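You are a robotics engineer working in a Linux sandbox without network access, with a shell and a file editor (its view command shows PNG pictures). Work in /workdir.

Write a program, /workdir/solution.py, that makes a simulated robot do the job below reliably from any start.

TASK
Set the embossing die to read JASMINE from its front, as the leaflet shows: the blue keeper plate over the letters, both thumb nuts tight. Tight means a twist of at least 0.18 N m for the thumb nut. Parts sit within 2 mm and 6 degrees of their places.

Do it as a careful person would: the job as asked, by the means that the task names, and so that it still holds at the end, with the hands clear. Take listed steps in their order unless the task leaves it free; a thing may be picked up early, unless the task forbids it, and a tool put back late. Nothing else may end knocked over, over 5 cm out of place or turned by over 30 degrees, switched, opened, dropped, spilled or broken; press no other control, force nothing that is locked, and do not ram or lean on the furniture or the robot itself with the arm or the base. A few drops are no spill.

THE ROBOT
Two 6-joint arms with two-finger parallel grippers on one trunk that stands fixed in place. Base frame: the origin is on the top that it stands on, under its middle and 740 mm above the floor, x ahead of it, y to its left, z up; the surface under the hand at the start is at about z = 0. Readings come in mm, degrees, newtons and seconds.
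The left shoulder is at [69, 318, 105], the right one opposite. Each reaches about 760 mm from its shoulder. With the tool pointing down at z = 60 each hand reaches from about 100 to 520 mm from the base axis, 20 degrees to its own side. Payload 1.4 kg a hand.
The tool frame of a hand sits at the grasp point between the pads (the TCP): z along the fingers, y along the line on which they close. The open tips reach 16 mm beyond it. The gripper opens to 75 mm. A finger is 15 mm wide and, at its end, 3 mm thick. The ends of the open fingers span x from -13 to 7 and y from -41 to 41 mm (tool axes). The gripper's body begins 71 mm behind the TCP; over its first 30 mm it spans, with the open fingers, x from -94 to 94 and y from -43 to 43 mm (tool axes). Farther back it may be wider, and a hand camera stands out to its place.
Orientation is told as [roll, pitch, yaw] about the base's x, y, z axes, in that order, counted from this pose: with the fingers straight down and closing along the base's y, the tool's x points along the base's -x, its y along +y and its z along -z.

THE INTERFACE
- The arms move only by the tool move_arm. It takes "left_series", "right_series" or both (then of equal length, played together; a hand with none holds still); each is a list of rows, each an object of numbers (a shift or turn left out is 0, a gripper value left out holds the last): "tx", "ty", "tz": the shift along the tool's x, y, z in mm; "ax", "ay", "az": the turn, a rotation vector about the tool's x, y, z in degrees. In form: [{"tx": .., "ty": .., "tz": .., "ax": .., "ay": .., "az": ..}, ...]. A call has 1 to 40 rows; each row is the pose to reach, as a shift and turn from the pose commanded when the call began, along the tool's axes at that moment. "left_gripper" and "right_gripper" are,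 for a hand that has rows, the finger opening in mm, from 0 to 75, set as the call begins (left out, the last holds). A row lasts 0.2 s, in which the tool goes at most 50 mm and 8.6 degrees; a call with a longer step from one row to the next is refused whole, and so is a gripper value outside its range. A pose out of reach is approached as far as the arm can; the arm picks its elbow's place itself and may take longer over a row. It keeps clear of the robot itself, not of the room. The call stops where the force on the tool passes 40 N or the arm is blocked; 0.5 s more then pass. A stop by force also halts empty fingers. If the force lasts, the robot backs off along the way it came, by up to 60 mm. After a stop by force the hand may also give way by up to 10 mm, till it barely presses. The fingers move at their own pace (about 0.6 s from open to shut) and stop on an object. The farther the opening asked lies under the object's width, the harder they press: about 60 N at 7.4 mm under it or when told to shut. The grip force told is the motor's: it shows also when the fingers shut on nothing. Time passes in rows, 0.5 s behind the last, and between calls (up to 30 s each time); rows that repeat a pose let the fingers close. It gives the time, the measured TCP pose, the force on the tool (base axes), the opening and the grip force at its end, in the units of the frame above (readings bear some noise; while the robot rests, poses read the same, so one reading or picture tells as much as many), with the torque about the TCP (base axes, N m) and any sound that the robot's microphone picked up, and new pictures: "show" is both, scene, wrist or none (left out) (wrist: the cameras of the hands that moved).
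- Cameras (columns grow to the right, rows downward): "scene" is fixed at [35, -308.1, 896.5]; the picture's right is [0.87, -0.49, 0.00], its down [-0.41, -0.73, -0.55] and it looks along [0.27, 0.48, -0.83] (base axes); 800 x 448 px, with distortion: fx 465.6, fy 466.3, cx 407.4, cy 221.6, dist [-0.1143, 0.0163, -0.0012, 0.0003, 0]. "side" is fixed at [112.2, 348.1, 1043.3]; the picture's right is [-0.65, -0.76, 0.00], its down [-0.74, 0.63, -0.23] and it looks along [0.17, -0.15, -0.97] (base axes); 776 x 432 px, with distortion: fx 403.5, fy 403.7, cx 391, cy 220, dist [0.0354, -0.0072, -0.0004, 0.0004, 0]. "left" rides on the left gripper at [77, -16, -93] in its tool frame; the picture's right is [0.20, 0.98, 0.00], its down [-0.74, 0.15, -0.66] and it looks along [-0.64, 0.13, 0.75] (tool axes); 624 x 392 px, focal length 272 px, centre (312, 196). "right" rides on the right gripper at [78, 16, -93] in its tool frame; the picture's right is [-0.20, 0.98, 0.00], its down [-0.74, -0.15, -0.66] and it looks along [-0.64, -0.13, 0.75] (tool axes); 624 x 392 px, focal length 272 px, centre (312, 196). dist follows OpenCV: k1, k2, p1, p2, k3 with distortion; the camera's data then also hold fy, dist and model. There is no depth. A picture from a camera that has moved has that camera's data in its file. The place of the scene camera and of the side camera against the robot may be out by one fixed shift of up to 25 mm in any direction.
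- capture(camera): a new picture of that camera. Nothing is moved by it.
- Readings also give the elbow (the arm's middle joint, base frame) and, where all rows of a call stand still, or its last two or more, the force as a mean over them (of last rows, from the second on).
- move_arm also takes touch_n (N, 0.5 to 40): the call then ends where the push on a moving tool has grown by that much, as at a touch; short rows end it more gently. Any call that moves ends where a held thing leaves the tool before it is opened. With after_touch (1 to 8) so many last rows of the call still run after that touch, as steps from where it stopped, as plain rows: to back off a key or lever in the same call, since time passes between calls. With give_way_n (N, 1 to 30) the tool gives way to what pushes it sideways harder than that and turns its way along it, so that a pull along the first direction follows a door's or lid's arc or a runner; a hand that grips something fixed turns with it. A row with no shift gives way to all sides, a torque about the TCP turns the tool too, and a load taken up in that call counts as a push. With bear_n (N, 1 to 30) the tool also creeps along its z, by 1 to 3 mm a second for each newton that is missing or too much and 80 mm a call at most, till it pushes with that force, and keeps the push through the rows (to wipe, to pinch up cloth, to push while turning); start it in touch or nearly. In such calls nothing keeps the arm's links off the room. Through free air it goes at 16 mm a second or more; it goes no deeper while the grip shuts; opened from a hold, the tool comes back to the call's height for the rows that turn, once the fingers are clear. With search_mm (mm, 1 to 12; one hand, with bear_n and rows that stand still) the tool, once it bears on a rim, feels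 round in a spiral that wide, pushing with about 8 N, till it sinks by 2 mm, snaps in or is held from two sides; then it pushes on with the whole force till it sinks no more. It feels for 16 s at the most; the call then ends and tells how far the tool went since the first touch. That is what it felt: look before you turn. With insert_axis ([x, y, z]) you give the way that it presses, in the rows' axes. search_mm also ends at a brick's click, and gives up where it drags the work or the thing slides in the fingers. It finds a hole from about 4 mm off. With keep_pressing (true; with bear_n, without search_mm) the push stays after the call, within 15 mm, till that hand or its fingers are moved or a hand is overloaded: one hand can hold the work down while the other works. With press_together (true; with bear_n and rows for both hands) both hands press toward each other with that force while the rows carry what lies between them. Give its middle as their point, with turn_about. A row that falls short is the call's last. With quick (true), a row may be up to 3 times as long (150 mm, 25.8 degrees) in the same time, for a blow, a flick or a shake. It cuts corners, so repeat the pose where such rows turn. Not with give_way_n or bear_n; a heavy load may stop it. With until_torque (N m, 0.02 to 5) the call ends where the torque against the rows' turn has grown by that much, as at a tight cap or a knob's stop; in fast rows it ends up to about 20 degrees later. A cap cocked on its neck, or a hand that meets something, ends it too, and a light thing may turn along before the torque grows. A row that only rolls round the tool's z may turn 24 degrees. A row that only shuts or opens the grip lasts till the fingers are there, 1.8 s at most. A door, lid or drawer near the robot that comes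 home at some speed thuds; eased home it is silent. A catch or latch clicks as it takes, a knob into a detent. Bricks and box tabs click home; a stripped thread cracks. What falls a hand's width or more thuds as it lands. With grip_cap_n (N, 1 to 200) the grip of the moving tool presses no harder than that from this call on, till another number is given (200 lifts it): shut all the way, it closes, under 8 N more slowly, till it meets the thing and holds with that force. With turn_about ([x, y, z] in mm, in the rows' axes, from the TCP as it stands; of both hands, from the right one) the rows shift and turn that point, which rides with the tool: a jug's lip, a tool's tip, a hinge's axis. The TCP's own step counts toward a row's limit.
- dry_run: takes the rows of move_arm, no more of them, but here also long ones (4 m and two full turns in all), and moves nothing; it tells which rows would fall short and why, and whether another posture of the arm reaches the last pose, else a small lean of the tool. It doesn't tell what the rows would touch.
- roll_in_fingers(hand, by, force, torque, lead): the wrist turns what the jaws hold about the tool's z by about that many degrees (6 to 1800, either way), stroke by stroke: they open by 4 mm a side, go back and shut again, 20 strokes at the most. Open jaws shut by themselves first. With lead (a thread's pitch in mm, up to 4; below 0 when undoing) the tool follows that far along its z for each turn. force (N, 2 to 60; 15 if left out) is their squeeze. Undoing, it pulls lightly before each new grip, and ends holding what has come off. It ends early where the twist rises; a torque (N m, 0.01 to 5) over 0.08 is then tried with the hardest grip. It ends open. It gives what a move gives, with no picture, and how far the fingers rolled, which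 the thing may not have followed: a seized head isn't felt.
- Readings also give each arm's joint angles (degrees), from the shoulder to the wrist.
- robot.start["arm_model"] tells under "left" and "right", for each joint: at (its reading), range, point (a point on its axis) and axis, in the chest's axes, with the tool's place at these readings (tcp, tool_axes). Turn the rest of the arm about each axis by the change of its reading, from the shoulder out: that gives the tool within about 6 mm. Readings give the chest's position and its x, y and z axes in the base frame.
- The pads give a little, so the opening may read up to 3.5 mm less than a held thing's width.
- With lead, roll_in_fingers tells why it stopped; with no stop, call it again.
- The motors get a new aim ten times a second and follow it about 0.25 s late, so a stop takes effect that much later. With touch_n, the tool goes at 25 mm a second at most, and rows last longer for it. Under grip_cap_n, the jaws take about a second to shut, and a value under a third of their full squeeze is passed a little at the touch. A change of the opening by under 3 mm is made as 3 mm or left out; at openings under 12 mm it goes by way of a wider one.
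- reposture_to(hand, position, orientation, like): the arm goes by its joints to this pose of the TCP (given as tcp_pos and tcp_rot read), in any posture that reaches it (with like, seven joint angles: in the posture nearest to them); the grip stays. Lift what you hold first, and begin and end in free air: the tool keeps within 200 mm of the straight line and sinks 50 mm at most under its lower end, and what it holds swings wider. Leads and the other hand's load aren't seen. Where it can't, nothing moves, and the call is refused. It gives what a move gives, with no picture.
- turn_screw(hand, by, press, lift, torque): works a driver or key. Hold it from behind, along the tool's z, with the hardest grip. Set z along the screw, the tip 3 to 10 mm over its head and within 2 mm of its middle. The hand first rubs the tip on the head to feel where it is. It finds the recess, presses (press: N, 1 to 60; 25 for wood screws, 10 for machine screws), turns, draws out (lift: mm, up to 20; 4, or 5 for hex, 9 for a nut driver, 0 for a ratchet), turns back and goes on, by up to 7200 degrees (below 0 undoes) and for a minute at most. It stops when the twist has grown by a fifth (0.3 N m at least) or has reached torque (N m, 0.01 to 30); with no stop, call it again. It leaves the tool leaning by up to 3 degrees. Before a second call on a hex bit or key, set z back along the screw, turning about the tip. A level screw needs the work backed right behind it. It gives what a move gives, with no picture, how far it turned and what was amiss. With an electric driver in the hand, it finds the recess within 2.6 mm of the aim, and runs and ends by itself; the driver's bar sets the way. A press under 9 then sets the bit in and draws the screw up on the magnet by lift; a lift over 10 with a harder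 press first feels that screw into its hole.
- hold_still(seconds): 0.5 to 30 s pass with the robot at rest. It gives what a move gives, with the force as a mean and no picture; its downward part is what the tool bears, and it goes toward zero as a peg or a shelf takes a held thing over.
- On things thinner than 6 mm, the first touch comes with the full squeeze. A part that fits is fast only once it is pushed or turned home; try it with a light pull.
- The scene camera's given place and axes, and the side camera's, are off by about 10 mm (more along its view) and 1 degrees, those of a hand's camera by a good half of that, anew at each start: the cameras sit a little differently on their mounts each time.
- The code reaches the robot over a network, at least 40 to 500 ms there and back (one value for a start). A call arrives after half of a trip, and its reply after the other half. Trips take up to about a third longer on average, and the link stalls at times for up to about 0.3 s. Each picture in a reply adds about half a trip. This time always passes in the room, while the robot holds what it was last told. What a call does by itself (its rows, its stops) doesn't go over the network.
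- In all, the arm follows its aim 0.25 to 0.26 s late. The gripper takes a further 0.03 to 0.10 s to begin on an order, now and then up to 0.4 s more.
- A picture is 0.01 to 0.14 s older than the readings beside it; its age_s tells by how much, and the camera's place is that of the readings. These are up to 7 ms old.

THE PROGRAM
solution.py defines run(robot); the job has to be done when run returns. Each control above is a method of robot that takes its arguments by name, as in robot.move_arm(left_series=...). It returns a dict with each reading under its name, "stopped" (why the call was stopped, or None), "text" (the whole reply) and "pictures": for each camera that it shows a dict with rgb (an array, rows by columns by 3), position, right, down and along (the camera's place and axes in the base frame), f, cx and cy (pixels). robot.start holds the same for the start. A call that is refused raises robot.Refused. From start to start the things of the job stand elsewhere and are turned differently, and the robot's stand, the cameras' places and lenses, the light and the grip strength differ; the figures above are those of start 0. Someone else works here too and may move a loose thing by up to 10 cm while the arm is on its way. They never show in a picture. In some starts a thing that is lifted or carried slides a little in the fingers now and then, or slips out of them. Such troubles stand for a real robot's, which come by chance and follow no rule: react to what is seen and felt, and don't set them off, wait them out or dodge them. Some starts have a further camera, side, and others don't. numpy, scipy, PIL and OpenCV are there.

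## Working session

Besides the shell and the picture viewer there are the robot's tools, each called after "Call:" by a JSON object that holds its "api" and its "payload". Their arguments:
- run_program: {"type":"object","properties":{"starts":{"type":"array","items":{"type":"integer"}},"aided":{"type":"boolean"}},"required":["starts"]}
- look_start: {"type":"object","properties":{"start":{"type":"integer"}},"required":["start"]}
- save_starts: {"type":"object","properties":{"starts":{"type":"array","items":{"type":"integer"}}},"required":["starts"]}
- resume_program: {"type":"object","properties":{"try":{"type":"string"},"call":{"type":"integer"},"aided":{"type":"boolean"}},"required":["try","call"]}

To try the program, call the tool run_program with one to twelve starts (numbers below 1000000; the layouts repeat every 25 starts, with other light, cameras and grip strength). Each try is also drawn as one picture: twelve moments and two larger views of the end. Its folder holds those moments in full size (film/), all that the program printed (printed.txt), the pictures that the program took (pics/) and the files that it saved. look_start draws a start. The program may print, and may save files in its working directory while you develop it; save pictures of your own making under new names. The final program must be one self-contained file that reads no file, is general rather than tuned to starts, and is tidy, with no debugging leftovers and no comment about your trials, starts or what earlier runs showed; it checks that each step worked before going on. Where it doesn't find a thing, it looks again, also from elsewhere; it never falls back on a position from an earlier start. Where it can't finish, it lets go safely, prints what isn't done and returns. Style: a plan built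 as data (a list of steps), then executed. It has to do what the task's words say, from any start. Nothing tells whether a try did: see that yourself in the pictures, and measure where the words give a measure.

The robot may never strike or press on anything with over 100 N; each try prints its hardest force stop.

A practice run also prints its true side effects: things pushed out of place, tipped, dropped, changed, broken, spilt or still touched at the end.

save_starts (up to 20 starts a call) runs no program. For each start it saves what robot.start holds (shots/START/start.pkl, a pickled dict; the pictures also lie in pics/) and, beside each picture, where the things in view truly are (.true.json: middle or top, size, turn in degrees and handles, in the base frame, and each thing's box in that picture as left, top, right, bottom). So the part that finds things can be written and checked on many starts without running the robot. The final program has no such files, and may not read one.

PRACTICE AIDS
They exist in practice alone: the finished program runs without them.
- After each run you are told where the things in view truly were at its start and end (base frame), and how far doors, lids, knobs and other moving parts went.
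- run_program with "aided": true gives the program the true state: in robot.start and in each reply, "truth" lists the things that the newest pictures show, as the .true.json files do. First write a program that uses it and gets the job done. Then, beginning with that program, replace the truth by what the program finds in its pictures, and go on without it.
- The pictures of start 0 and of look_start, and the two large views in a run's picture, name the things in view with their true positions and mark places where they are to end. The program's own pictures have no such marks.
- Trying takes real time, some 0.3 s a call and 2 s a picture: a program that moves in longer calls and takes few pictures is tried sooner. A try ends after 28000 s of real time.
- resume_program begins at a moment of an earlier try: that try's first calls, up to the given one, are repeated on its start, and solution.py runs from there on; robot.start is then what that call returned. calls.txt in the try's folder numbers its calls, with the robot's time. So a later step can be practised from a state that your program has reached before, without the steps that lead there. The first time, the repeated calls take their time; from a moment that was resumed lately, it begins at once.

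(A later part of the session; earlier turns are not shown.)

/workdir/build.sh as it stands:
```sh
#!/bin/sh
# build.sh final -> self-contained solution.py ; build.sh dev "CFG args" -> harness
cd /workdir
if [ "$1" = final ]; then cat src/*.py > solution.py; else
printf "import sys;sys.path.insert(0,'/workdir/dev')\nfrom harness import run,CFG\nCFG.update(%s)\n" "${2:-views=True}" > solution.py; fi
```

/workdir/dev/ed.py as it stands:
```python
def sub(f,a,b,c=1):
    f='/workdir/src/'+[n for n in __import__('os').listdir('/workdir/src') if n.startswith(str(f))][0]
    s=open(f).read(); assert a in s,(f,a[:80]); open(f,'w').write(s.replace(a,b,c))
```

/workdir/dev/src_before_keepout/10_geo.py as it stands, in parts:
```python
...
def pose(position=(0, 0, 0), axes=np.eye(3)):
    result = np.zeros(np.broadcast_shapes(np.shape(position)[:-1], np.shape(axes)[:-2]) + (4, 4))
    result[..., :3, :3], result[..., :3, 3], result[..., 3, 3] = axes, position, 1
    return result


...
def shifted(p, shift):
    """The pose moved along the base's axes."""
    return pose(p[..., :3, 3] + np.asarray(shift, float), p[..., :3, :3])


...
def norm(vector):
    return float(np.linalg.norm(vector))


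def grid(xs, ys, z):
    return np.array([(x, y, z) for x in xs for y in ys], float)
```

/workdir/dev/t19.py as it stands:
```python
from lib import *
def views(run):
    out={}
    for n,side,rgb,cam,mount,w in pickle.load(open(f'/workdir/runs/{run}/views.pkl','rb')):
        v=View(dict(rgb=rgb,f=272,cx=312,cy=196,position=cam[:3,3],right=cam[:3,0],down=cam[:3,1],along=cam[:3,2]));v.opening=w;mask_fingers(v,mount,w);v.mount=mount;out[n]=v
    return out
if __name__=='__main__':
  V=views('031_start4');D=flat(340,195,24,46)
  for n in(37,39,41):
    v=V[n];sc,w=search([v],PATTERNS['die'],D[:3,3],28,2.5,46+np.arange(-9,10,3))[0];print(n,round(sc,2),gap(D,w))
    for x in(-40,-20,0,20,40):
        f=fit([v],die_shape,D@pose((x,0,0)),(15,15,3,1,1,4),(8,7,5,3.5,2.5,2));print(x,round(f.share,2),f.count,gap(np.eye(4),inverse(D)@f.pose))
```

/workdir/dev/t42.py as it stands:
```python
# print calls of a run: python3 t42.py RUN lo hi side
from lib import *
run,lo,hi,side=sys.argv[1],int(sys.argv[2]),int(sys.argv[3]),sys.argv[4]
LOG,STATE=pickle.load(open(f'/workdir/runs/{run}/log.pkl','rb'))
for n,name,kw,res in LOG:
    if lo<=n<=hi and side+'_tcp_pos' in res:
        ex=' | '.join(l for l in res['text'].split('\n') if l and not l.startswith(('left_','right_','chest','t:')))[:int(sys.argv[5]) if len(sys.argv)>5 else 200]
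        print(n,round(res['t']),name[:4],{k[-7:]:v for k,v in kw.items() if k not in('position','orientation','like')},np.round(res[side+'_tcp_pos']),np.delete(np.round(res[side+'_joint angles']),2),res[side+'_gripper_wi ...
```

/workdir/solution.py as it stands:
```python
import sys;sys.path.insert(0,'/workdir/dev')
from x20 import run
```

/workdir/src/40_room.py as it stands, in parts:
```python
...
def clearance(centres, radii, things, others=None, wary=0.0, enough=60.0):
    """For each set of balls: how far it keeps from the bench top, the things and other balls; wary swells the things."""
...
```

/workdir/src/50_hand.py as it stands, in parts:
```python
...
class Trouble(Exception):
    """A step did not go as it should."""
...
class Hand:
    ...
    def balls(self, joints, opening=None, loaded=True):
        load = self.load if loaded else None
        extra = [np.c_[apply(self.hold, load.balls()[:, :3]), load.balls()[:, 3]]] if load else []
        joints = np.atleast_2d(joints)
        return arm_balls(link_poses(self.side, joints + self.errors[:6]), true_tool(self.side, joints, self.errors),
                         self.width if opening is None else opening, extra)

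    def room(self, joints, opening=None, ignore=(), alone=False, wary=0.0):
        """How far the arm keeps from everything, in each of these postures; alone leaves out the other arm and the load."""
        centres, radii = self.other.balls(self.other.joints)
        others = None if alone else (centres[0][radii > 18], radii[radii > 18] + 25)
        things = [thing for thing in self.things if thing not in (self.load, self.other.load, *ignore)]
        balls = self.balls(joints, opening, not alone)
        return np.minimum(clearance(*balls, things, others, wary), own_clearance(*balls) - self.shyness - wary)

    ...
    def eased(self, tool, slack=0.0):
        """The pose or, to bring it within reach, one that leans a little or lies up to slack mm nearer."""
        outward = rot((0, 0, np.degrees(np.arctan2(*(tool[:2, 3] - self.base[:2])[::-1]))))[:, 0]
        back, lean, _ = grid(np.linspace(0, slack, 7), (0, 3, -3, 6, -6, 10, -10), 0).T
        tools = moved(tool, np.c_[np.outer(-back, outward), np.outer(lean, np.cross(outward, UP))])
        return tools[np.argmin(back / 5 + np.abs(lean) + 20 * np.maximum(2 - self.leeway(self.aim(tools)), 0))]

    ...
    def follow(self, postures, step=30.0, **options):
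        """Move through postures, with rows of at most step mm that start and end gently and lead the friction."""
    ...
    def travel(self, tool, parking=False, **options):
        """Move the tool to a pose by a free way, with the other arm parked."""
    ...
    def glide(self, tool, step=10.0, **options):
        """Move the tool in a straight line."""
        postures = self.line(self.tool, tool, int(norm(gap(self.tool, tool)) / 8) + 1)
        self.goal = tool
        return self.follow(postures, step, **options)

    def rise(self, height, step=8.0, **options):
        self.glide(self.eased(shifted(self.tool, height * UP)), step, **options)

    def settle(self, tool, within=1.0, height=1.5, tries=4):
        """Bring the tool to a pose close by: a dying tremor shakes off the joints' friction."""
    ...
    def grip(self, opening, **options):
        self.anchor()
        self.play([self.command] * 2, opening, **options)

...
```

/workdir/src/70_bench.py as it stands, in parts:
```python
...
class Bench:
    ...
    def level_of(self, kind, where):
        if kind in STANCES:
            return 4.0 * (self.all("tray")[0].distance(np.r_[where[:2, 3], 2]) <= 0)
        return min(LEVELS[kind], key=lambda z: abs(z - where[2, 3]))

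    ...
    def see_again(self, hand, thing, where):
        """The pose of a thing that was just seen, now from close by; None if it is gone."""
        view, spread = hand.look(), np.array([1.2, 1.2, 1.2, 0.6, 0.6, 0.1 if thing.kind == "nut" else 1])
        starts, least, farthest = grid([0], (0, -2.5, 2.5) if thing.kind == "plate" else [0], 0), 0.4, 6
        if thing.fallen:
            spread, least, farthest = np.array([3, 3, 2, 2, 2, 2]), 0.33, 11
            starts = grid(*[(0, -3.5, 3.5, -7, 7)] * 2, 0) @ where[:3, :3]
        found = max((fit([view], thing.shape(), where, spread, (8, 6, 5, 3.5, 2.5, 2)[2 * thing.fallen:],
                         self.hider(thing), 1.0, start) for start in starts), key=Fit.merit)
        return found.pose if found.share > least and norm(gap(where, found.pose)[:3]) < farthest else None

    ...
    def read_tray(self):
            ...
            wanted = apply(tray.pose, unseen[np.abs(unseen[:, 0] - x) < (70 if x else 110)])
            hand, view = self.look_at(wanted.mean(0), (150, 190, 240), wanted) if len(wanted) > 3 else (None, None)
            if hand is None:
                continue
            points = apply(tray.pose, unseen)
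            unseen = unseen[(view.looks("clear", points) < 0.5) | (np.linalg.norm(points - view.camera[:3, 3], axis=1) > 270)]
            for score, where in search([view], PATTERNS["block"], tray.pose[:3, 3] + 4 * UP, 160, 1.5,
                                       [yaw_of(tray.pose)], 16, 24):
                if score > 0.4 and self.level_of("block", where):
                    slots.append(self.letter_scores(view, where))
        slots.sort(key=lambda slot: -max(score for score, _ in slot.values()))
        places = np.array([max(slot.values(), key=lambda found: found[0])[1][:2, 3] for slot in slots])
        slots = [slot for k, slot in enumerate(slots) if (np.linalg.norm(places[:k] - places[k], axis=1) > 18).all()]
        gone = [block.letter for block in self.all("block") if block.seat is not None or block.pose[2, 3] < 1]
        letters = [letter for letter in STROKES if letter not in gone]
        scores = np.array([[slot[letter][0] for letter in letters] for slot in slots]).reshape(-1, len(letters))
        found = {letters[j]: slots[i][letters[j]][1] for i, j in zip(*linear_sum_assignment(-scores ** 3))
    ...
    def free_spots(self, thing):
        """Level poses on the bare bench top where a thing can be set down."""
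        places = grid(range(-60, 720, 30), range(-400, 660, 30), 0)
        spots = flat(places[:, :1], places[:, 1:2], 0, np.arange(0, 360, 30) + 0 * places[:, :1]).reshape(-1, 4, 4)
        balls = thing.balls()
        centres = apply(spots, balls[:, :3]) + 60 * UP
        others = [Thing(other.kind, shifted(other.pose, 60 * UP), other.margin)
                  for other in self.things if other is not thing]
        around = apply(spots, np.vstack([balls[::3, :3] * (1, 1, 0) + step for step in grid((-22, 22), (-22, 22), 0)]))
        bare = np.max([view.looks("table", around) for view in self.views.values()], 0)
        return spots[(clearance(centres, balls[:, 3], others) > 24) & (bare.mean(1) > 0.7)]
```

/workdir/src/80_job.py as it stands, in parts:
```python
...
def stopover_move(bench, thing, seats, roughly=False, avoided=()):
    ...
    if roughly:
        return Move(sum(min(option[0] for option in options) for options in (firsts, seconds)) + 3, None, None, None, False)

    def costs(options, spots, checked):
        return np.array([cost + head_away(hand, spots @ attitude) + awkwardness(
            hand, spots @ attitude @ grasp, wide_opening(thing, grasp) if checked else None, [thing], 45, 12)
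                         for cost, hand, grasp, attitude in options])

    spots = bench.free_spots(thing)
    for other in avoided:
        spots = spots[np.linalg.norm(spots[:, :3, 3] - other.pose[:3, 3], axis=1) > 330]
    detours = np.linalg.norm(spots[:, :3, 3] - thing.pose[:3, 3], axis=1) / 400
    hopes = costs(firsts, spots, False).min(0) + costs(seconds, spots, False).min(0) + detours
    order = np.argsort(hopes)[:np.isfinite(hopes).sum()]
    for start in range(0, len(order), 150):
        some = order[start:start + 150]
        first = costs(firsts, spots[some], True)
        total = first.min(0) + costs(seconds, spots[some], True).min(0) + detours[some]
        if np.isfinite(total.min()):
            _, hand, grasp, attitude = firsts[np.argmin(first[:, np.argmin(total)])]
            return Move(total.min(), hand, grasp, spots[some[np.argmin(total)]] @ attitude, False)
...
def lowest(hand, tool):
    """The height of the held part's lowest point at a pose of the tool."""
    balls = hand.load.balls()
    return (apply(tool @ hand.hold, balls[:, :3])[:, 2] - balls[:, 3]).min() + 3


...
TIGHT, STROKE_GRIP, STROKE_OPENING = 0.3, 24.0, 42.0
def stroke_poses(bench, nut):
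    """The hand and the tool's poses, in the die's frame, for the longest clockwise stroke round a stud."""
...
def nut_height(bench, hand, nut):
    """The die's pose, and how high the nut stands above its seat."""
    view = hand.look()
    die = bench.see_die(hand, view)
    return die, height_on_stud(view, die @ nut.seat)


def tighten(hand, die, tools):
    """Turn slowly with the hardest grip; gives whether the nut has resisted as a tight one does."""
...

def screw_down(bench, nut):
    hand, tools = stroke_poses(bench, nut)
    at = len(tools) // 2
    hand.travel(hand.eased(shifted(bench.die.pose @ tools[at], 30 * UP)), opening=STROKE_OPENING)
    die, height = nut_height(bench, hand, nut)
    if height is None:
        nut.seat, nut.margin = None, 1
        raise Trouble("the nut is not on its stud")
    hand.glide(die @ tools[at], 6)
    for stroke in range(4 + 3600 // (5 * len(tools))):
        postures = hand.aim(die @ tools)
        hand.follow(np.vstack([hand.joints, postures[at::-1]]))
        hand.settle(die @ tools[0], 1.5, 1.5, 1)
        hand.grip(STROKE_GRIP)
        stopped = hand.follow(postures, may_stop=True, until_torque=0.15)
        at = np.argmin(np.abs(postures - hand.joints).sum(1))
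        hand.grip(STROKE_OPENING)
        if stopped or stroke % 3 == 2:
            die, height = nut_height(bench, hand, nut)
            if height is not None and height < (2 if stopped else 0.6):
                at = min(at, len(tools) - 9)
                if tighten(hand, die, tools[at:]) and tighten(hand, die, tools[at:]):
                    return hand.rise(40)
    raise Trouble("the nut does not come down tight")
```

View /workdir/dev/m.png

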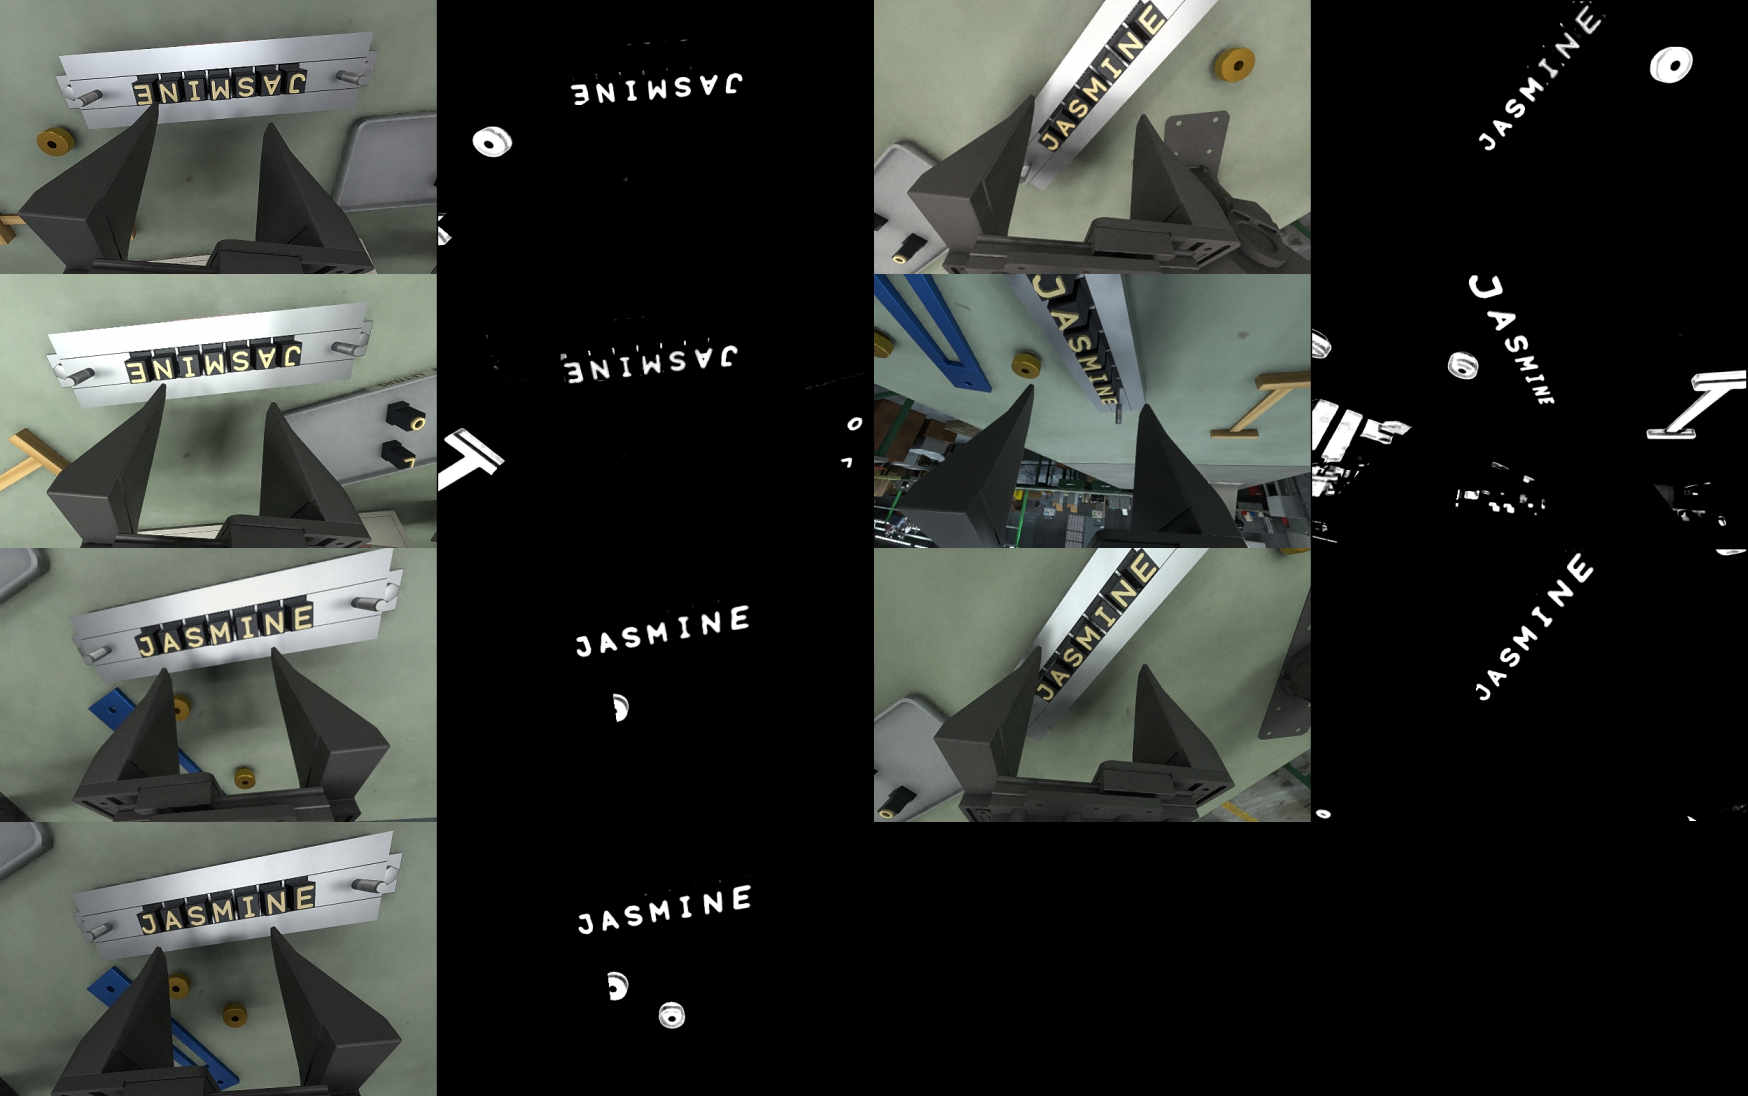

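```bash
cd /workdir/dev; python3 t42.py 044_start52 99 106 left 1 | cut -c1-150; python3 - <<'E'
from ed import sub
sub(70,'if score > 0.4 and self.level_of("block", where):','if score > 0.3 and self.level_of("block", where):')
sub(70,'''        starts, least, farthest = grid([0], (0, -2.5, 2.5) if thing.kind == "plate" else [0], 0), 0.4, 6
        if thing.fallen:
            spread, least, farthest = np.array([3, 3, 2, 2, 2, 2]), 0.33, 11
''','''        starts, farthest = grid([0], (0, -2.5, 2.5) if thing.kind == "plate" else [0], 0), 6
        if thing.fallen:
            spread, farthest = np.array([3, 3, 2, 2, 2, 2]), 11
''')
sub(70,'found.share > least and','found.share > 0.33 and')
sub(70,'''        """Level poses on the bare bench top where a thing can be set down."""''','''        """Level poses on the bare bench top where a thing can be set down, and how much room it has there."""''')
sub(70,'''        return spots[(clearance(centres, balls[:, 3], others) > 24) & (bare.mean(1) > 0.7)]
''','''        room = clearance(centres, balls[:, 3], others) * (bare.mean(1) > 0.7)
        return spots[room > 24], room[room > 24]
''')
sub(80,'''    spots = bench.free_spots(thing)
    for other in avoided:
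        spots = spots[np.linalg.norm(spots[:, :3, 3] - other.pose[:3, 3], axis=1) > 330]
    detours = np.linalg.norm(spots[:, :3, 3] - thing.pose[:3, 3], axis=1) / 400
''','''    spots, room = bench.free_spots(thing)
    detours = np.linalg.norm(spots[:, :3, 3] - thing.pose[:3, 3], axis=1) / 400 + np.maximum(55 - room, 0) / 50
    for other in avoided:
        detours[np.linalg.norm(spots[:, :3, 3] - other.pose[:3, 3], axis=1) < 330] = np.inf
''')
s=open('/workdir/src/80_job.py').read()
k=s.index('def screw_down(bench, nut):')
s=s[:k]+'''def turn_nut(hand, die, tools, degrees):
    """Turn stroke by stroke with a light grip; gives whether the nut has resisted, and at which pose the hand is."""
    postures = hand.aim(die @ tools)

    def nearest():
        return np.argmin(np.abs(postures - hand.joints).sum(1))

    for _ in range(degrees // (5 * len(tools)) + 1):
        hand.follow(np.vstack([hand.joints, postures[nearest()::-1]]))
        hand.settle(die @ tools[0], 1.5, 1.5, 1)
        hand.grip(STROKE_GRIP)
        stopped = hand.follow(postures, may_stop=True, until_torque=0.15)
        hand.grip(STROKE_OPENING)
        if stopped:
            break
    return bool(stopped), nearest()


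def screw_down(bench, nut):
    hand, tools = stroke_poses(bench, nut)
    for at in (len(tools) // 2, 0, len(tools) - 1):
        hand.travel(hand.eased(shifted(bench.die.pose @ tools[at], 30 * UP)), opening=STROKE_OPENING)
        die, height = nut_height(bench, hand, nut)
        if height is not None:
            break
    else:
        nut.seat, nut.margin = None, 1
        raise Trouble("the nut is not on its stud")
    resisted = False
    for _ in range(9):
        hand.glide(die @ tools[at], 6)
        if resisted if height is None else height < (2 if resisted else 0.6):
            at = max(0, min(at, len(tools) - 9))
            if tighten(hand, die, tools[at:]) and tighten(hand, die, tools[at:]):
                return hand.rise(40)
        resisted, at = turn_nut(hand, die, tools, 700)
        hand.rise(30)
        die, height = nut_height(bench, hand, nut)
    raise Trouble("the nut does not come down tight")


'''
open('/workdir/src/80_job.py','w').write(s)
E
grep -h "nut height\|strokes" ../runs/044_start5[258]/out.txt | cut -c1-90 | head -60
```

```text
99 278 move {} [ 411. -193.  144.] [ 58.  29.  99. -16. 116.  95.] 7.8 l
100 281 move {} [ 412. -195.  112.] [ 58.  33. 102. -24. 116.  94.] 7.8 l
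101 282 move {'gripper': 22.0} [ 410. -194.  102.] [ 58.  33. 102. -23. 116.  94.] 21.8 l
102 285 move {} [ 410. -195.   40.] [ 58.  42. 106. -36. 116.  95.] 21.7 l
103 288 move {} [ 389. -180.   41.] [ 59.  38. 113. -39. 118.  96.] 21.7 l
104 290 move {} [ 385. -176.   66.] [ 60.  33. 112. -31. 118.  96.] 21.8 l
105 301 move {} [ 59. 544. 176.] [-90. -17. 108.  65.  90.  -0.] 21.8 l
106 305 move {'gripper': 75.0} [ 58. 544. 176.] [-90. -17. 108.  65.  90.  -0.] 21.8 r
[343|864s] strokes left 235 0
[346|878s] nut height 7.856459313807775 0.22 0.73 0.76 0.78 0.79 [([463.0, -99.0, 9.0], 17
[362|950s] nut height 4.68716864913716 0.31 0.71 0.70 0.74 0.34 [([463.0, -99.0, 9.0], 171
[377|1020s] nut height 2.731279717128899 0.74 0.74 0.73 0.16 0.35 [([463.0, -99.0, 9.0], 1
[392|1098s] nut height -0.4098915139207975 0.77 0.77 0.27 0.27 0.29 [([463.0, -99.0, 9.0],
[402|1124s] nut height -0.2530293945986628 0.78 0.79 0.28 0.23 0.21 [([463.0, -99.0, 9.0],
[435|1184s] strokes left 110 45
[437|1186s] nut height 7.456147842006871 0.28 0.29 0.75 0.75 0.27 [([576.0, 10.0, 49.0], 1
[451|1231s] nut height None 0.30 0.38 0.35 0.23 0.33 [([576.0, 10.0, 47.0], -153.0, 0), ([
[465|1277s] nut height None 0.27 0.32 0.23 0.29 0.30 [([576.0, 10.0, 46.0], -95.0, 0), ([3
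[479|1325s] nut height None 0.25 0.31 0.29 0.27 0.33 [([576.0, 10.0, 45.0], -39.0, 0), ([3
[492|1372s] nut height None 0.35 0.27 0.24 0.32 0.26 [([576.0, 10.0, 44.0], 17.0, 0), ([36
[506|1421s] nut height None 0.32 0.36 0.24 0.24 0.26 [([576.0, 10.0, 43.0], 67.0, 0), ([36
[519|1464s] nut height 3.4641988875954866 0.25 0.42 0.35 0.34 0.36 [([576.0, 10.0, 42.0], 
[532|1509s] nut height None 0.38 0.38 0.31 0.33 0.33 [([576.0, 10.0, 41.0], 170.0, 0), ([3
[538|1520s] nut height -0.033935722286472014 0.52 0.28 0.31 0.31 0.32 [([576.0, 10.0, 41.0
[290|766s] strokes right 235 0
[292|771s] nut height 7.818840923901746 0.35 0.95 0.95 0.90 0.90 [([494.0, -73.0, 9.0], -4
[309|844s] nut height 5.522584242111023 0.33 0.72 0.73 0.74 0.40 [([494.0, -73.0, 9.0], -4
[325|922s] nut height 2.9134414694995066 0.79 0.81 0.82 0.81 0.40 [([494.0, -73.0, 9.0], -
[341|1000s] nut height 0.4037257523009643 0.79 0.79 0.79 0.40 0.39 [([494.0, -73.0, 9.0], 
[352|1031s] nut height 0.28802813346324285 0.63 0.62 0.63 0.30 0.29 [([494.0, -73.0, 9.0],
[379|1082s] strokes left 100 45
[382|1096s] nut height 7.014694768339879 0.26 0.31 0.73 0.73 0.15 [([576.0, 10.0, 49.0], -
[399|1146s] nut height 6.058842412326452 0.20 0.15 0.42 0.24 0.36 [([576.0, 10.0, 48.0], 2
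[415|1198s] nut height 5.333559626200287 0.20 0.35 0.53 0.40 0.30 [([576.0, 10.0, 47.0], 1
[431|1250s] nut height 4.503901697860037 0.22 0.42 0.45 0.36 0.29 [([576.0, 10.0, 46.0], 1
[447|1303s] nut height 9.4294124357513 0.22 0.40 0.40 0.46 0.21 [([576.0, 10.0, 45.0], -10
[463|1352s] nut height 7.30550799220406 0.35 0.35 0.42 0.42 0.32 [([576.0, 10.0, 44.0], -3
[479|1402s] nut height None 0.34 0.34 0.27 0.33 0.22 [([576.0, 10.0, 43.0], 37.0, 0), ([36
[495|1453s] nut height None 0.32 0.22 0.29 0.35 0.27 [([576.0, 10.0, 42.0], 114.0, 0), ([3
[507|1490s] nut height 0.23010946608948402 0.47 0.30 0.25 0.25 0.32 [([576.0, 10.0, 41.0],
[318|756s] strokes right 235 0
[320|761s] nut height 6.751471005257795 0.94 0.94 0.96 0.96 0.95 [([414.0, -40.0, 49.0], -
[337|832s] nut height 4.174510962518902 0.69 0.65 0.62 0.64 0.38 [([414.0, -40.0, 46.0], -
[353|906s] nut height 2.042909031186273 0.62 0.64 0.62 0.27 0.35 [([414.0, -40.0, 44.0], 2
[369|980s] nut height -0.36007654184981774 0.77 0.76 0.29 0.31 0.30 [([414.0, -40.0, 41.0]
[380|1010s] nut height -0.6672860744982536 0.83 0.85 0.73 0.30 0.30 [([414.0, -40.0, 41.0]
[421|1086s] strokes right 85 45
[423|1088s] nut height 7.358527311125684 0.23 0.32 0.61 0.59 0.25 [([414.0, -40.0, 41.0], 
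[440|1135s] nut height 6.328119209061079 0.30 0.31 0.54 0.31 0.27 [([414.0, -40.0, 41.0], 
[456|1181s] nut height 5.426475973201988 0.26 0.34 0.51 0.31 0.27 [([414.0, -40.0, 41.0], 
[472|1226s] nut height 4.636515978501535 0.31 0.49 0.52 0.26 0.40 [([414.0, -40.0, 41.0], 
[488|1272s] nut height 3.7701752015191516 0.25 0.54 0.36 0.34 0.36 [([414.0, -40.0, 41.0],
[504|1318s] nut height 3.177838606444709 0.34 0.63 0.59 0.26 0.25 [([414.0, -40.0, 41.0], 
[520|1361s] nut height 2.3927572741923413 0.31 0.60 0.32 0.34 0.23 [([414.0, -40.0, 41.0],
[536|1406s] nut height 1.3407993720884654 0.57 0.58 0.33 0.33 0.35 [([414.0, -40.0, 41.0],
[552|1450s] nut height 0.5620398405920355 0.59 0.58 0.23 0.24 0.21 [([414.0, -40.0, 41.0],
[573|1510s] nut height -0.4104621394540544 0.52 0.30 0.29 0.16 0.31 [([414.0, -40.0, 41.0]
```

```bash
cd /workdir/dev; python3 - <<'E'
from ed import sub
sub(80,'''    touching = shifted(tool, max(0, -lowest(hand, tool)) * UP)
    hand.travel(hand.eased(shifted(touching, 35 * UP)))
''','''    droop = max(0, -lowest(hand, tool))
    hand.travel(hand.eased(shifted(tool, (droop + 35) * UP)))
''')
sub(80,'''    hand.glide(touching, 4, press=2)
''','''    hand.glide(shifted(tool, min(droop, 8) * UP), 4, press=2)
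''')
E
python3 t18.py 2 16 4; cd ..; ./build.sh dev "views=True"; cat solution.py
```

```text
2 nur66:7.2@480,-160> pll66:8.8@450,-250> | Jl16:2.0 Al16:2.1 Sl16:2.2 Ml24:2.4 Il24:2.4 Nl8:3.7@180,-40> Nl30:2.9 El30:3.2 plr24:2.9 nur10:2.2 [l235/0] nur40:3.2 [l105/45] 34s
16 | El8:2.1 Nl8:2.3 Il8:1.8 Ml8:2.0 Sl8:1.8 Al8:1.8 Jl8:1.7 pll8:2.3 nul0:1.7 [l245/0] nul34:2.9 [r205/0] 18s
4 | Jl8:1.8 Al16:2.1 Sl8:2.0 Ml35:4.6 Il16:2.2 Nl44:4.3@480,410> Nl8:1.9 El35:4.5 pll0:1.9 nul0:1.8 [l235/0] nul0:1.8 [l240/0] 16s
import sys;sys.path.insert(0,'/workdir/dev')
from harness import run,CFG
CFG.update(views=True)
```

Call:
{"api": "run_program", "payload": {"starts": [26,41,35,47], "aided": true}}

```text
start 26: the program ran to its end; ended at 1800 s after 659 calls; force stops 0; side effects: none; picture: runs/046_start26/film.png
truly, at the start (base frame, mm): letter j block middle [282.0, 100.0, 19.0], turned 0.0 degrees; letter a block middle [234.0, 100.0, 19.0], turned 0.0 degrees; letter s block middle [281.0, 156.0, 19.0], turned 0.0 degrees; letter m block middle [137.0, 155.0, 19.0], turned 0.0 degrees; letter i block middle [233.0, 156.0, 19.0], turned 0.0 degrees; letter n block middle [90.0, 99.0, 19.0], turned 0.0 degrees; letter e block middle [138.0, 99.0, 19.0], turned 0.0 degrees; keeper plate middle [712.0, 175.0, 18.0], turned -7.0 degrees; thumb nut middle [643.0, 58.0, 9.0], turned 109.0 degrees; thumb nut middle [765.0, -102.0, 9.0], turned 8.0 degrees; leaflet middle [470.0, 371.0, 133.0], turned 2.0 degrees; letter l block middle [185.0, 155.0, 19.0], turned 0.0 degrees; letter tray middle [186.0, 127.0, 7.0], turned 0.0 degrees; letter o block middle [186.0, 99.0, 19.0], turned 0.0 degrees; letter t block middle [89.0, 155.0, 19.0], turned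 0.0 degrees; plate rest middle [712.0, 175.0, 7.0], turned -7.0 degrees
truly, at the end (base frame, mm): letter j block middle [410.0, 10.0, 29.0], turned -1.0 degrees; letter a block middle [430.0, 10.0, 29.0], turned -1.0 degrees; letter s block middle [450.0, 10.0, 29.0], turned 0.0 degrees; letter m block middle [470.0, 10.0, 29.0], turned -1.0 degrees; letter i block middle [490.0, 10.0, 29.0], turned -1.0 degrees; letter n block middle [510.0, 10.0, 29.0], turned 0.0 degrees; letter e block middle [530.0, 10.0, 29.0], turned -1.0 degrees; keeper plate middle [469.0, 10.0, 28.0], turned 0.0 degrees; thumb nut middle [576.0, 10.0, 41.0], turned 65.0 degrees; thumb nut middle [364.0, 10.0, 41.0], turned 56.0 degrees; letter t block middle [89.0, 155.0, 19.0], turned 0.0 degrees; letter l block middle [185.0, 155.0, 19.0], turned 0.0 degrees; leaflet middle [470.0, 371.0, 133.0], turned 2.0 degrees
trouble with 'fasten nut 2': the nut is not on its stud

start 41: the program ran to its end; ended at 222 s after 62 calls; force stops 0; side effects: none; picture: runs/046_start41/film.png
truly, at the start (base frame, mm): letter j block middle [361.0, 297.0, 19.0], turned -145.0 degrees; letter a block middle [401.0, 324.0, 19.0], turned -145.0 degrees; letter s block middle [393.0, 251.0, 19.0], turned -145.0 degrees; letter m block middle [512.0, 332.0, 19.0], turned -145.0 degrees; letter i block middle [433.0, 278.0, 19.0], turned -145.0 degrees; letter n block middle [520.0, 406.0, 19.0], turned -145.0 degrees; letter e block middle [480.0, 378.0, 19.0], turned -145.0 degrees; keeper plate middle [16.0, -133.0, 18.0], turned -137.0 degrees; thumb nut middle [41.0, 153.0, 9.0], turned -92.0 degrees; thumb nut middle [-135.0, 9.0, 9.0], turned -51.0 degrees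; letter o block middle [441.0, 351.0, 19.0], turned -145.0 degrees; letter l block middle [472.0, 305.0, 19.0], turned -145.0 degrees; letter tray middle [456.0, 328.0, 7.0], turned -145.0 degrees; letter t block middle [551.0, 360.0, 19.0], turned -145.0 degrees; leaflet middle [444.0, 7.0, 133.0], turned -137.0 degrees; plate rest middle [16.0, -133.0, 7.0], turned -137.0 degrees
truly, at the end (base frame, mm): letter j block middle [361.0, 297.0, 19.0], turned -145.0 degrees; letter a block middle [401.0, 324.0, 19.0], turned -145.0 degrees; letter s block middle [393.0, 251.0, 19.0], turned -145.0 degrees; letter m block middle [512.0, 332.0, 19.0], turned -145.0 degrees; letter i block middle [433.0, 278.0, 19.0], turned -145.0 degrees; letter n block middle [520.0, 406.0, 19.0], turned -145.0 degrees; letter e block middle [480.0, 378.0, 19.0], turned -145.0 degrees; keeper plate middle [16.0, -133.0, 18.0], turned -137.0 degrees; thumb nut middle [41.0, 153.0, 9.0], turned -92.0 degrees; thumb nut middle [-135.0, 9.0, 9.0], turned -51.0 degrees; letter o block middle [441.0, 351.0, 19.0], turned -145.0 degrees; letter tray middle [456.0, 328.0, 7.0], turned -145.0 degrees; letter l block middle [472.0, 305.0, 19.0], turned -145.0 degrees; letter t block middle [551.0, 360.0, 19.0], turned -145.0 degrees; plate rest middle [16.0, -133.0, 7.0], turned -137.0 degrees
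trouble with 'set the letter E': the left arm finds no free way
trouble with 'set the letter E': the left arm finds no free way
trouble with 'set the letter E': the left arm finds no free way
trouble with 'set the letter E': the left arm finds no free way
trouble with 'set the letter E': the left arm finds no free way
trouble with 'set the letter E': the left arm finds no free way
NOT DONE: set the letter E; set the letter N; set the letter I; set the letter M; set the letter S; set the letter A; set the letter J; check the word; lay the keeper plate; fasten nut 1; fasten nut 2

start 35: the program ran to its end; ended at 1485 s after 545 calls; force stops 0; side effects: none; picture: runs/046_start35/film.png
truly, at the start (base frame, mm): letter j block middle [334.0, 122.0, 19.0], turned 22.0 degrees; letter a block middle [289.0, 104.0, 19.0], turned 22.0 degrees; letter s block middle [313.0, 174.0, 19.0], turned 22.0 degrees; letter m block middle [179.0, 120.0, 19.0], turned 22.0 degrees; letter i block middle [268.0, 156.0, 19.0], turned 22.0 degrees; letter n block middle [155.0, 50.0, 19.0], turned 22.0 degrees; letter e block middle [200.0, 68.0, 19.0], turned 22.0 degrees; keeper plate middle [666.0, 140.0, 18.0], turned 19.0 degrees; thumb nut middle [536.0, -69.0, 9.0], turned -127.0 degrees; thumb nut middle [695.0, -84.0, 9.0], turned 143.0 degrees; leaflet middle [489.0, 360.0, 133.0], turned -6.0 degrees; letter l block middle [224.0, 138.0, 19.0], turned 22.0 degrees; letter tray middle [234.0, 112.0, 7.0], turned 22.0 degrees; letter o block middle [245.0, 86.0, 19.0], turned 22.0 degrees; letter t block middle [135.0, 102.0, 19.0], turned 22.0 degrees; plate rest middle [666.0, 140.0, 7.0], turned 19.0 degrees
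truly, at the end (base frame, mm): letter j block middle [410.0, 10.0, 29.0], turned -1.0 degrees; letter a block middle [430.0, 10.0, 29.0], turned -1.0 degrees; letter s block middle [450.0, 10.0, 29.0], turned -1.0 degrees; letter m block middle [470.0, 10.0, 29.0], turned 0.0 degrees; letter i block middle [490.0, 10.0, 29.0], turned 0.0 degrees; letter n block middle [510.0, 10.0, 29.0], turned 0.0 degrees; letter e block middle [530.0, 10.0, 29.0], turned -1.0 degrees; keeper plate middle [470.0, 10.0, 28.0], turned 0.0 degrees; thumb nut middle [576.0, 10.0, 41.0], turned -167.0 degrees; thumb nut middle [364.0, 10.0, 41.0], turned 170.0 degrees; leaflet middle [489.0, 360.0, 133.0], turned -6.0 degrees; letter l block middle [224.0, 138.0, 19.0], turned 22.0 degrees; letter t block middle [135.0, 102.0, 19.0], turned 22.0 degrees; letter tray middle [234.0, 112.0, 7.0], turned 22.0 degrees
trouble with 'set the letter N': the left arm was stopped: stopped in row 8 (left hand): the held thing left the tool; the commanded pose is now the measured one

start 47: the program ran to its end; ended at 1247 s after 408 calls; force stops 0; side effects: none; picture: runs/046_start47/film.png
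truly, at the start (base frame, mm): letter j block middle [456.0, 338.0, 19.0], turned -149.0 degrees; letter a block middle [496.0, 363.0, 19.0], turned -149.0 degrees; letter s block middle [485.0, 290.0, 19.0], turned -149.0 degrees; letter m block middle [608.0, 365.0, 19.0], turned -149.0 degrees; letter i block middle [526.0, 315.0, 19.0], turned -149.0 degrees; letter n block middle [619.0, 438.0, 19.0], turned -149.0 degrees; letter e block middle [578.0, 413.0, 19.0], turned -149.0 degrees; keeper plate middle [261.0, -42.0, 18.0], turned -139.0 degrees; thumb nut middle [181.0, 151.0, 9.0], turned -24.0 degrees; thumb nut middle [99.0, -83.0, 9.0], turned -120.0 degrees; leaflet middle [508.0, -89.0, 133.0], turned -135.0 degrees; plate rest middle [261.0, -42.0, 7.0], turned -139.0 degrees; letter o block middle [537.0, 388.0, 19.0], turned -149.0 degrees; letter tray middle [552.0, 364.0, 7.0], turned -149.0 degrees
truly, at the end (base frame, mm): letter j block middle [353.0, 198.0, 29.0], turned -136.0 degrees; letter a block middle [339.0, 184.0, 29.0], turned -135.0 degrees; letter s block middle [325.0, 169.0, 29.0], turned -135.0 degrees; letter m block middle [311.0, 156.0, 29.0], turned -135.0 degrees; letter i block middle [297.0, 141.0, 29.0], turned -136.0 degrees; letter n block middle [282.0, 127.0, 29.0], turned -135.0 degrees; letter e block middle [269.0, 113.0, 29.0], turned -135.0 degrees; keeper plate middle [311.0, 155.0, 28.0], turned -135.0 degrees; thumb nut middle [386.0, 231.0, 41.0], turned 67.0 degrees; thumb nut middle [236.0, 81.0, 41.0], turned -96.0 degrees; letter o block middle [537.0, 388.0, 19.0], turned -149.0 degrees; letter tray middle [552.0, 364.0, 7.0], turned -149.0 degrees; letter l block middle [567.0, 340.0,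 19.0], turned -149.0 degrees
```

```bash
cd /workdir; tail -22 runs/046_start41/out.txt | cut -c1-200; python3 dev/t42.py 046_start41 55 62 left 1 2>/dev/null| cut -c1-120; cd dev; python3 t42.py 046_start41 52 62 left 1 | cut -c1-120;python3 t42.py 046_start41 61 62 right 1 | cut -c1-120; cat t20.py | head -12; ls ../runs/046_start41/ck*
```

```text
[59|179s] spot l nut 150 [ 4.38 -2.62 -2.92 -0.44  0.58  0.  ] 0.85 64 [ 39. 152.   0.] 0 [([41.0, 153.0, 9.0], -92.0, 0), ([-135.0, 9.0, 9.0], -51.0, 0)]
[61|185s] spot l nut 150 [ 8.74 -3.36 -1.94 -0.1   0.07  0.  ] 0.97 77 [-134.    2.    0.] 0 [([41.0, 153.0, 9.0], -92.0, 0), ([-135.0, 9.0, 9.0], -51.0, 0)]
[61|185s] done: find the letters, the plate and the nuts
[61|185s] ===== fetch the far parts
[61|185s] done: fetch the far parts
[61|185s] ===== set the letter E
[61|185s] move letter E left cost 2.6 tilt 8 final
[61|185s] trouble with 'set the letter E': the left arm finds no free way
[61|185s] move letter E left cost 2.6 tilt 8 final
[61|185s] trouble with 'set the letter E': the left arm finds no free way
[61|185s] move letter E left cost 2.6 tilt 8 final
[61|185s] trouble with 'set the letter E': the left arm finds no free way
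[61|185s] move letter E left cost 2.6 tilt 8 final
[61|185s] trouble with 'set the letter E': the left arm finds no free way
[61|185s] move letter E left cost 2.6 tilt 8 final
[61|185s] trouble with 'set the letter E': the left arm finds no free way
[61|185s] move letter E left cost 2.6 tilt 8 final
[61|185s] trouble with 'set the letter E': the left arm finds no free way
[61|185s] ===== clear the hands
[62|222s] done: clear the hands
[62|222s] NOT DONE: set the letter E; set the letter N; set the letter I; set the letter M; set the letter S; set the letter A; set the letter J; check the word; lay the keeper plate; fasten nut 1; fa
[62|222s] real 333.438592672348 cpu 175.038396513
55 158 move {'gripper': 75.0} [ 52. -92. 144.] [ 93.  27.  66.  80.  81. -56.] 75.2 l
56 159 move {'show': 'wrist'} [ 52. -92. 144.] [ 93.  27.  66.  80.  81. -56.] 75.2 l
57 174 move {'gripper': 75.0} [-307.  134.  378.] [147. -19. 102.  15.  81.  49.] 75.2 l
58 178 move {'gripper': 75.0} [ 27. 159. 107.] [131. -16. 127.  79. 102. -48.] 75.2 l
59 179 move {'show': 'wrist'} [ 27. 159. 107.] [131. -16. 127.  79. 102. -48.] 75.2 l
60 184 move {'gripper': 75.0} [-172.  115.  105.] [141.   3. 105.  63. 100.  50.] 75.2 l
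61 185 move {'show': 'wrist'} [-172.  115.  105.] [140.   3. 105.  63. 100.  50.] 75.2 l
62 222 move {} [217. 489. 177.] [-50. -18. 108.  64.  90.  -1.] 75.2 l
52 143 move {'show': 'wrist'} [414. 313.  68.] [-15.  23.  94.  66.  76.  75.] 75.2 l
53 146 move {'gripper': 75.0} [492. 389.  70.] [-22.  32.  79.  65.  76.  98.] 75.2 l
54 147 move {'show': 'wrist'} [491. 389.  70.] [-22.  33.  79.  65.  76.  98.] 75.2 l
55 158 move {'gripper': 75.0} [ 52. -92. 144.] [ 93.  27.  66.  80.  81. -56.] 75.2 l
56 159 move {'show': 'wrist'} [ 52. -92. 144.] [ 93.  27.  66.  80.  81. -56.] 75.2 l
57 174 move {'gripper': 75.0} [-307.  134.  378.] [147. -19. 102.  15.  81.  49.] 75.2 l
58 178 move {'gripper': 75.0} [ 27. 159. 107.] [131. -16. 127.  79. 102. -48.] 75.2 l
59 179 move {'show': 'wrist'} [ 27. 159. 107.] [131. -16. 127.  79. 102. -48.] 75.2 l
60 184 move {'gripper': 75.0} [-172.  115.  105.] [141.   3. 105.  63. 100.  50.] 75.2 l
61 185 move {'show': 'wrist'} [-172.  115.  105.] [140.   3. 105.  63. 100.  50.] 75.2 l
62 222 move {} [217. 489. 177.] [-50. -18. 108.  64.  90.  -1.] 75.2 l
61 185 move {'show': 'wrist'} [ -24. -527.  178.] [-110.  -19.  109.   65.   90.    0.] 75.2 l
62 222 move {} [ -24. -527.  178.] [-110.  -19.  109.   65.   90.    0.] 75.2 l
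from t19 import *
class U(pickle.Unpickler):
    def persistent_load(s,i):return None
def ck(run,name):return U(open(glob.glob(f'/workdir/runs/{run}/ck_{name}*')[0],'rb')).load()[0][0]
if __name__=='__main__':
    V=views('034_start0');b=ck('034_start0','fasten1');D=b.die.pose
    ims=[]
    for n,box in((285,(230,0,410,260)),(312,(200,60,380,200)),(384,(230,0,410,260))):
        v=V[n];ims.append(draw(v,[(closed_die_shape,D)],3.3,.7,box))
    rm=sheet(ims,3)
../runs/046_start41/ck_clearhands_61.pkl
../runs/046_start41/ck_fetchparts_61.pkl
../runs/046_start41/ck_findfront_0.pkl
../runs/046_start41/ck_findnuts_48.pkl
../runs/046_start41/ck_setE_61.pkl
```

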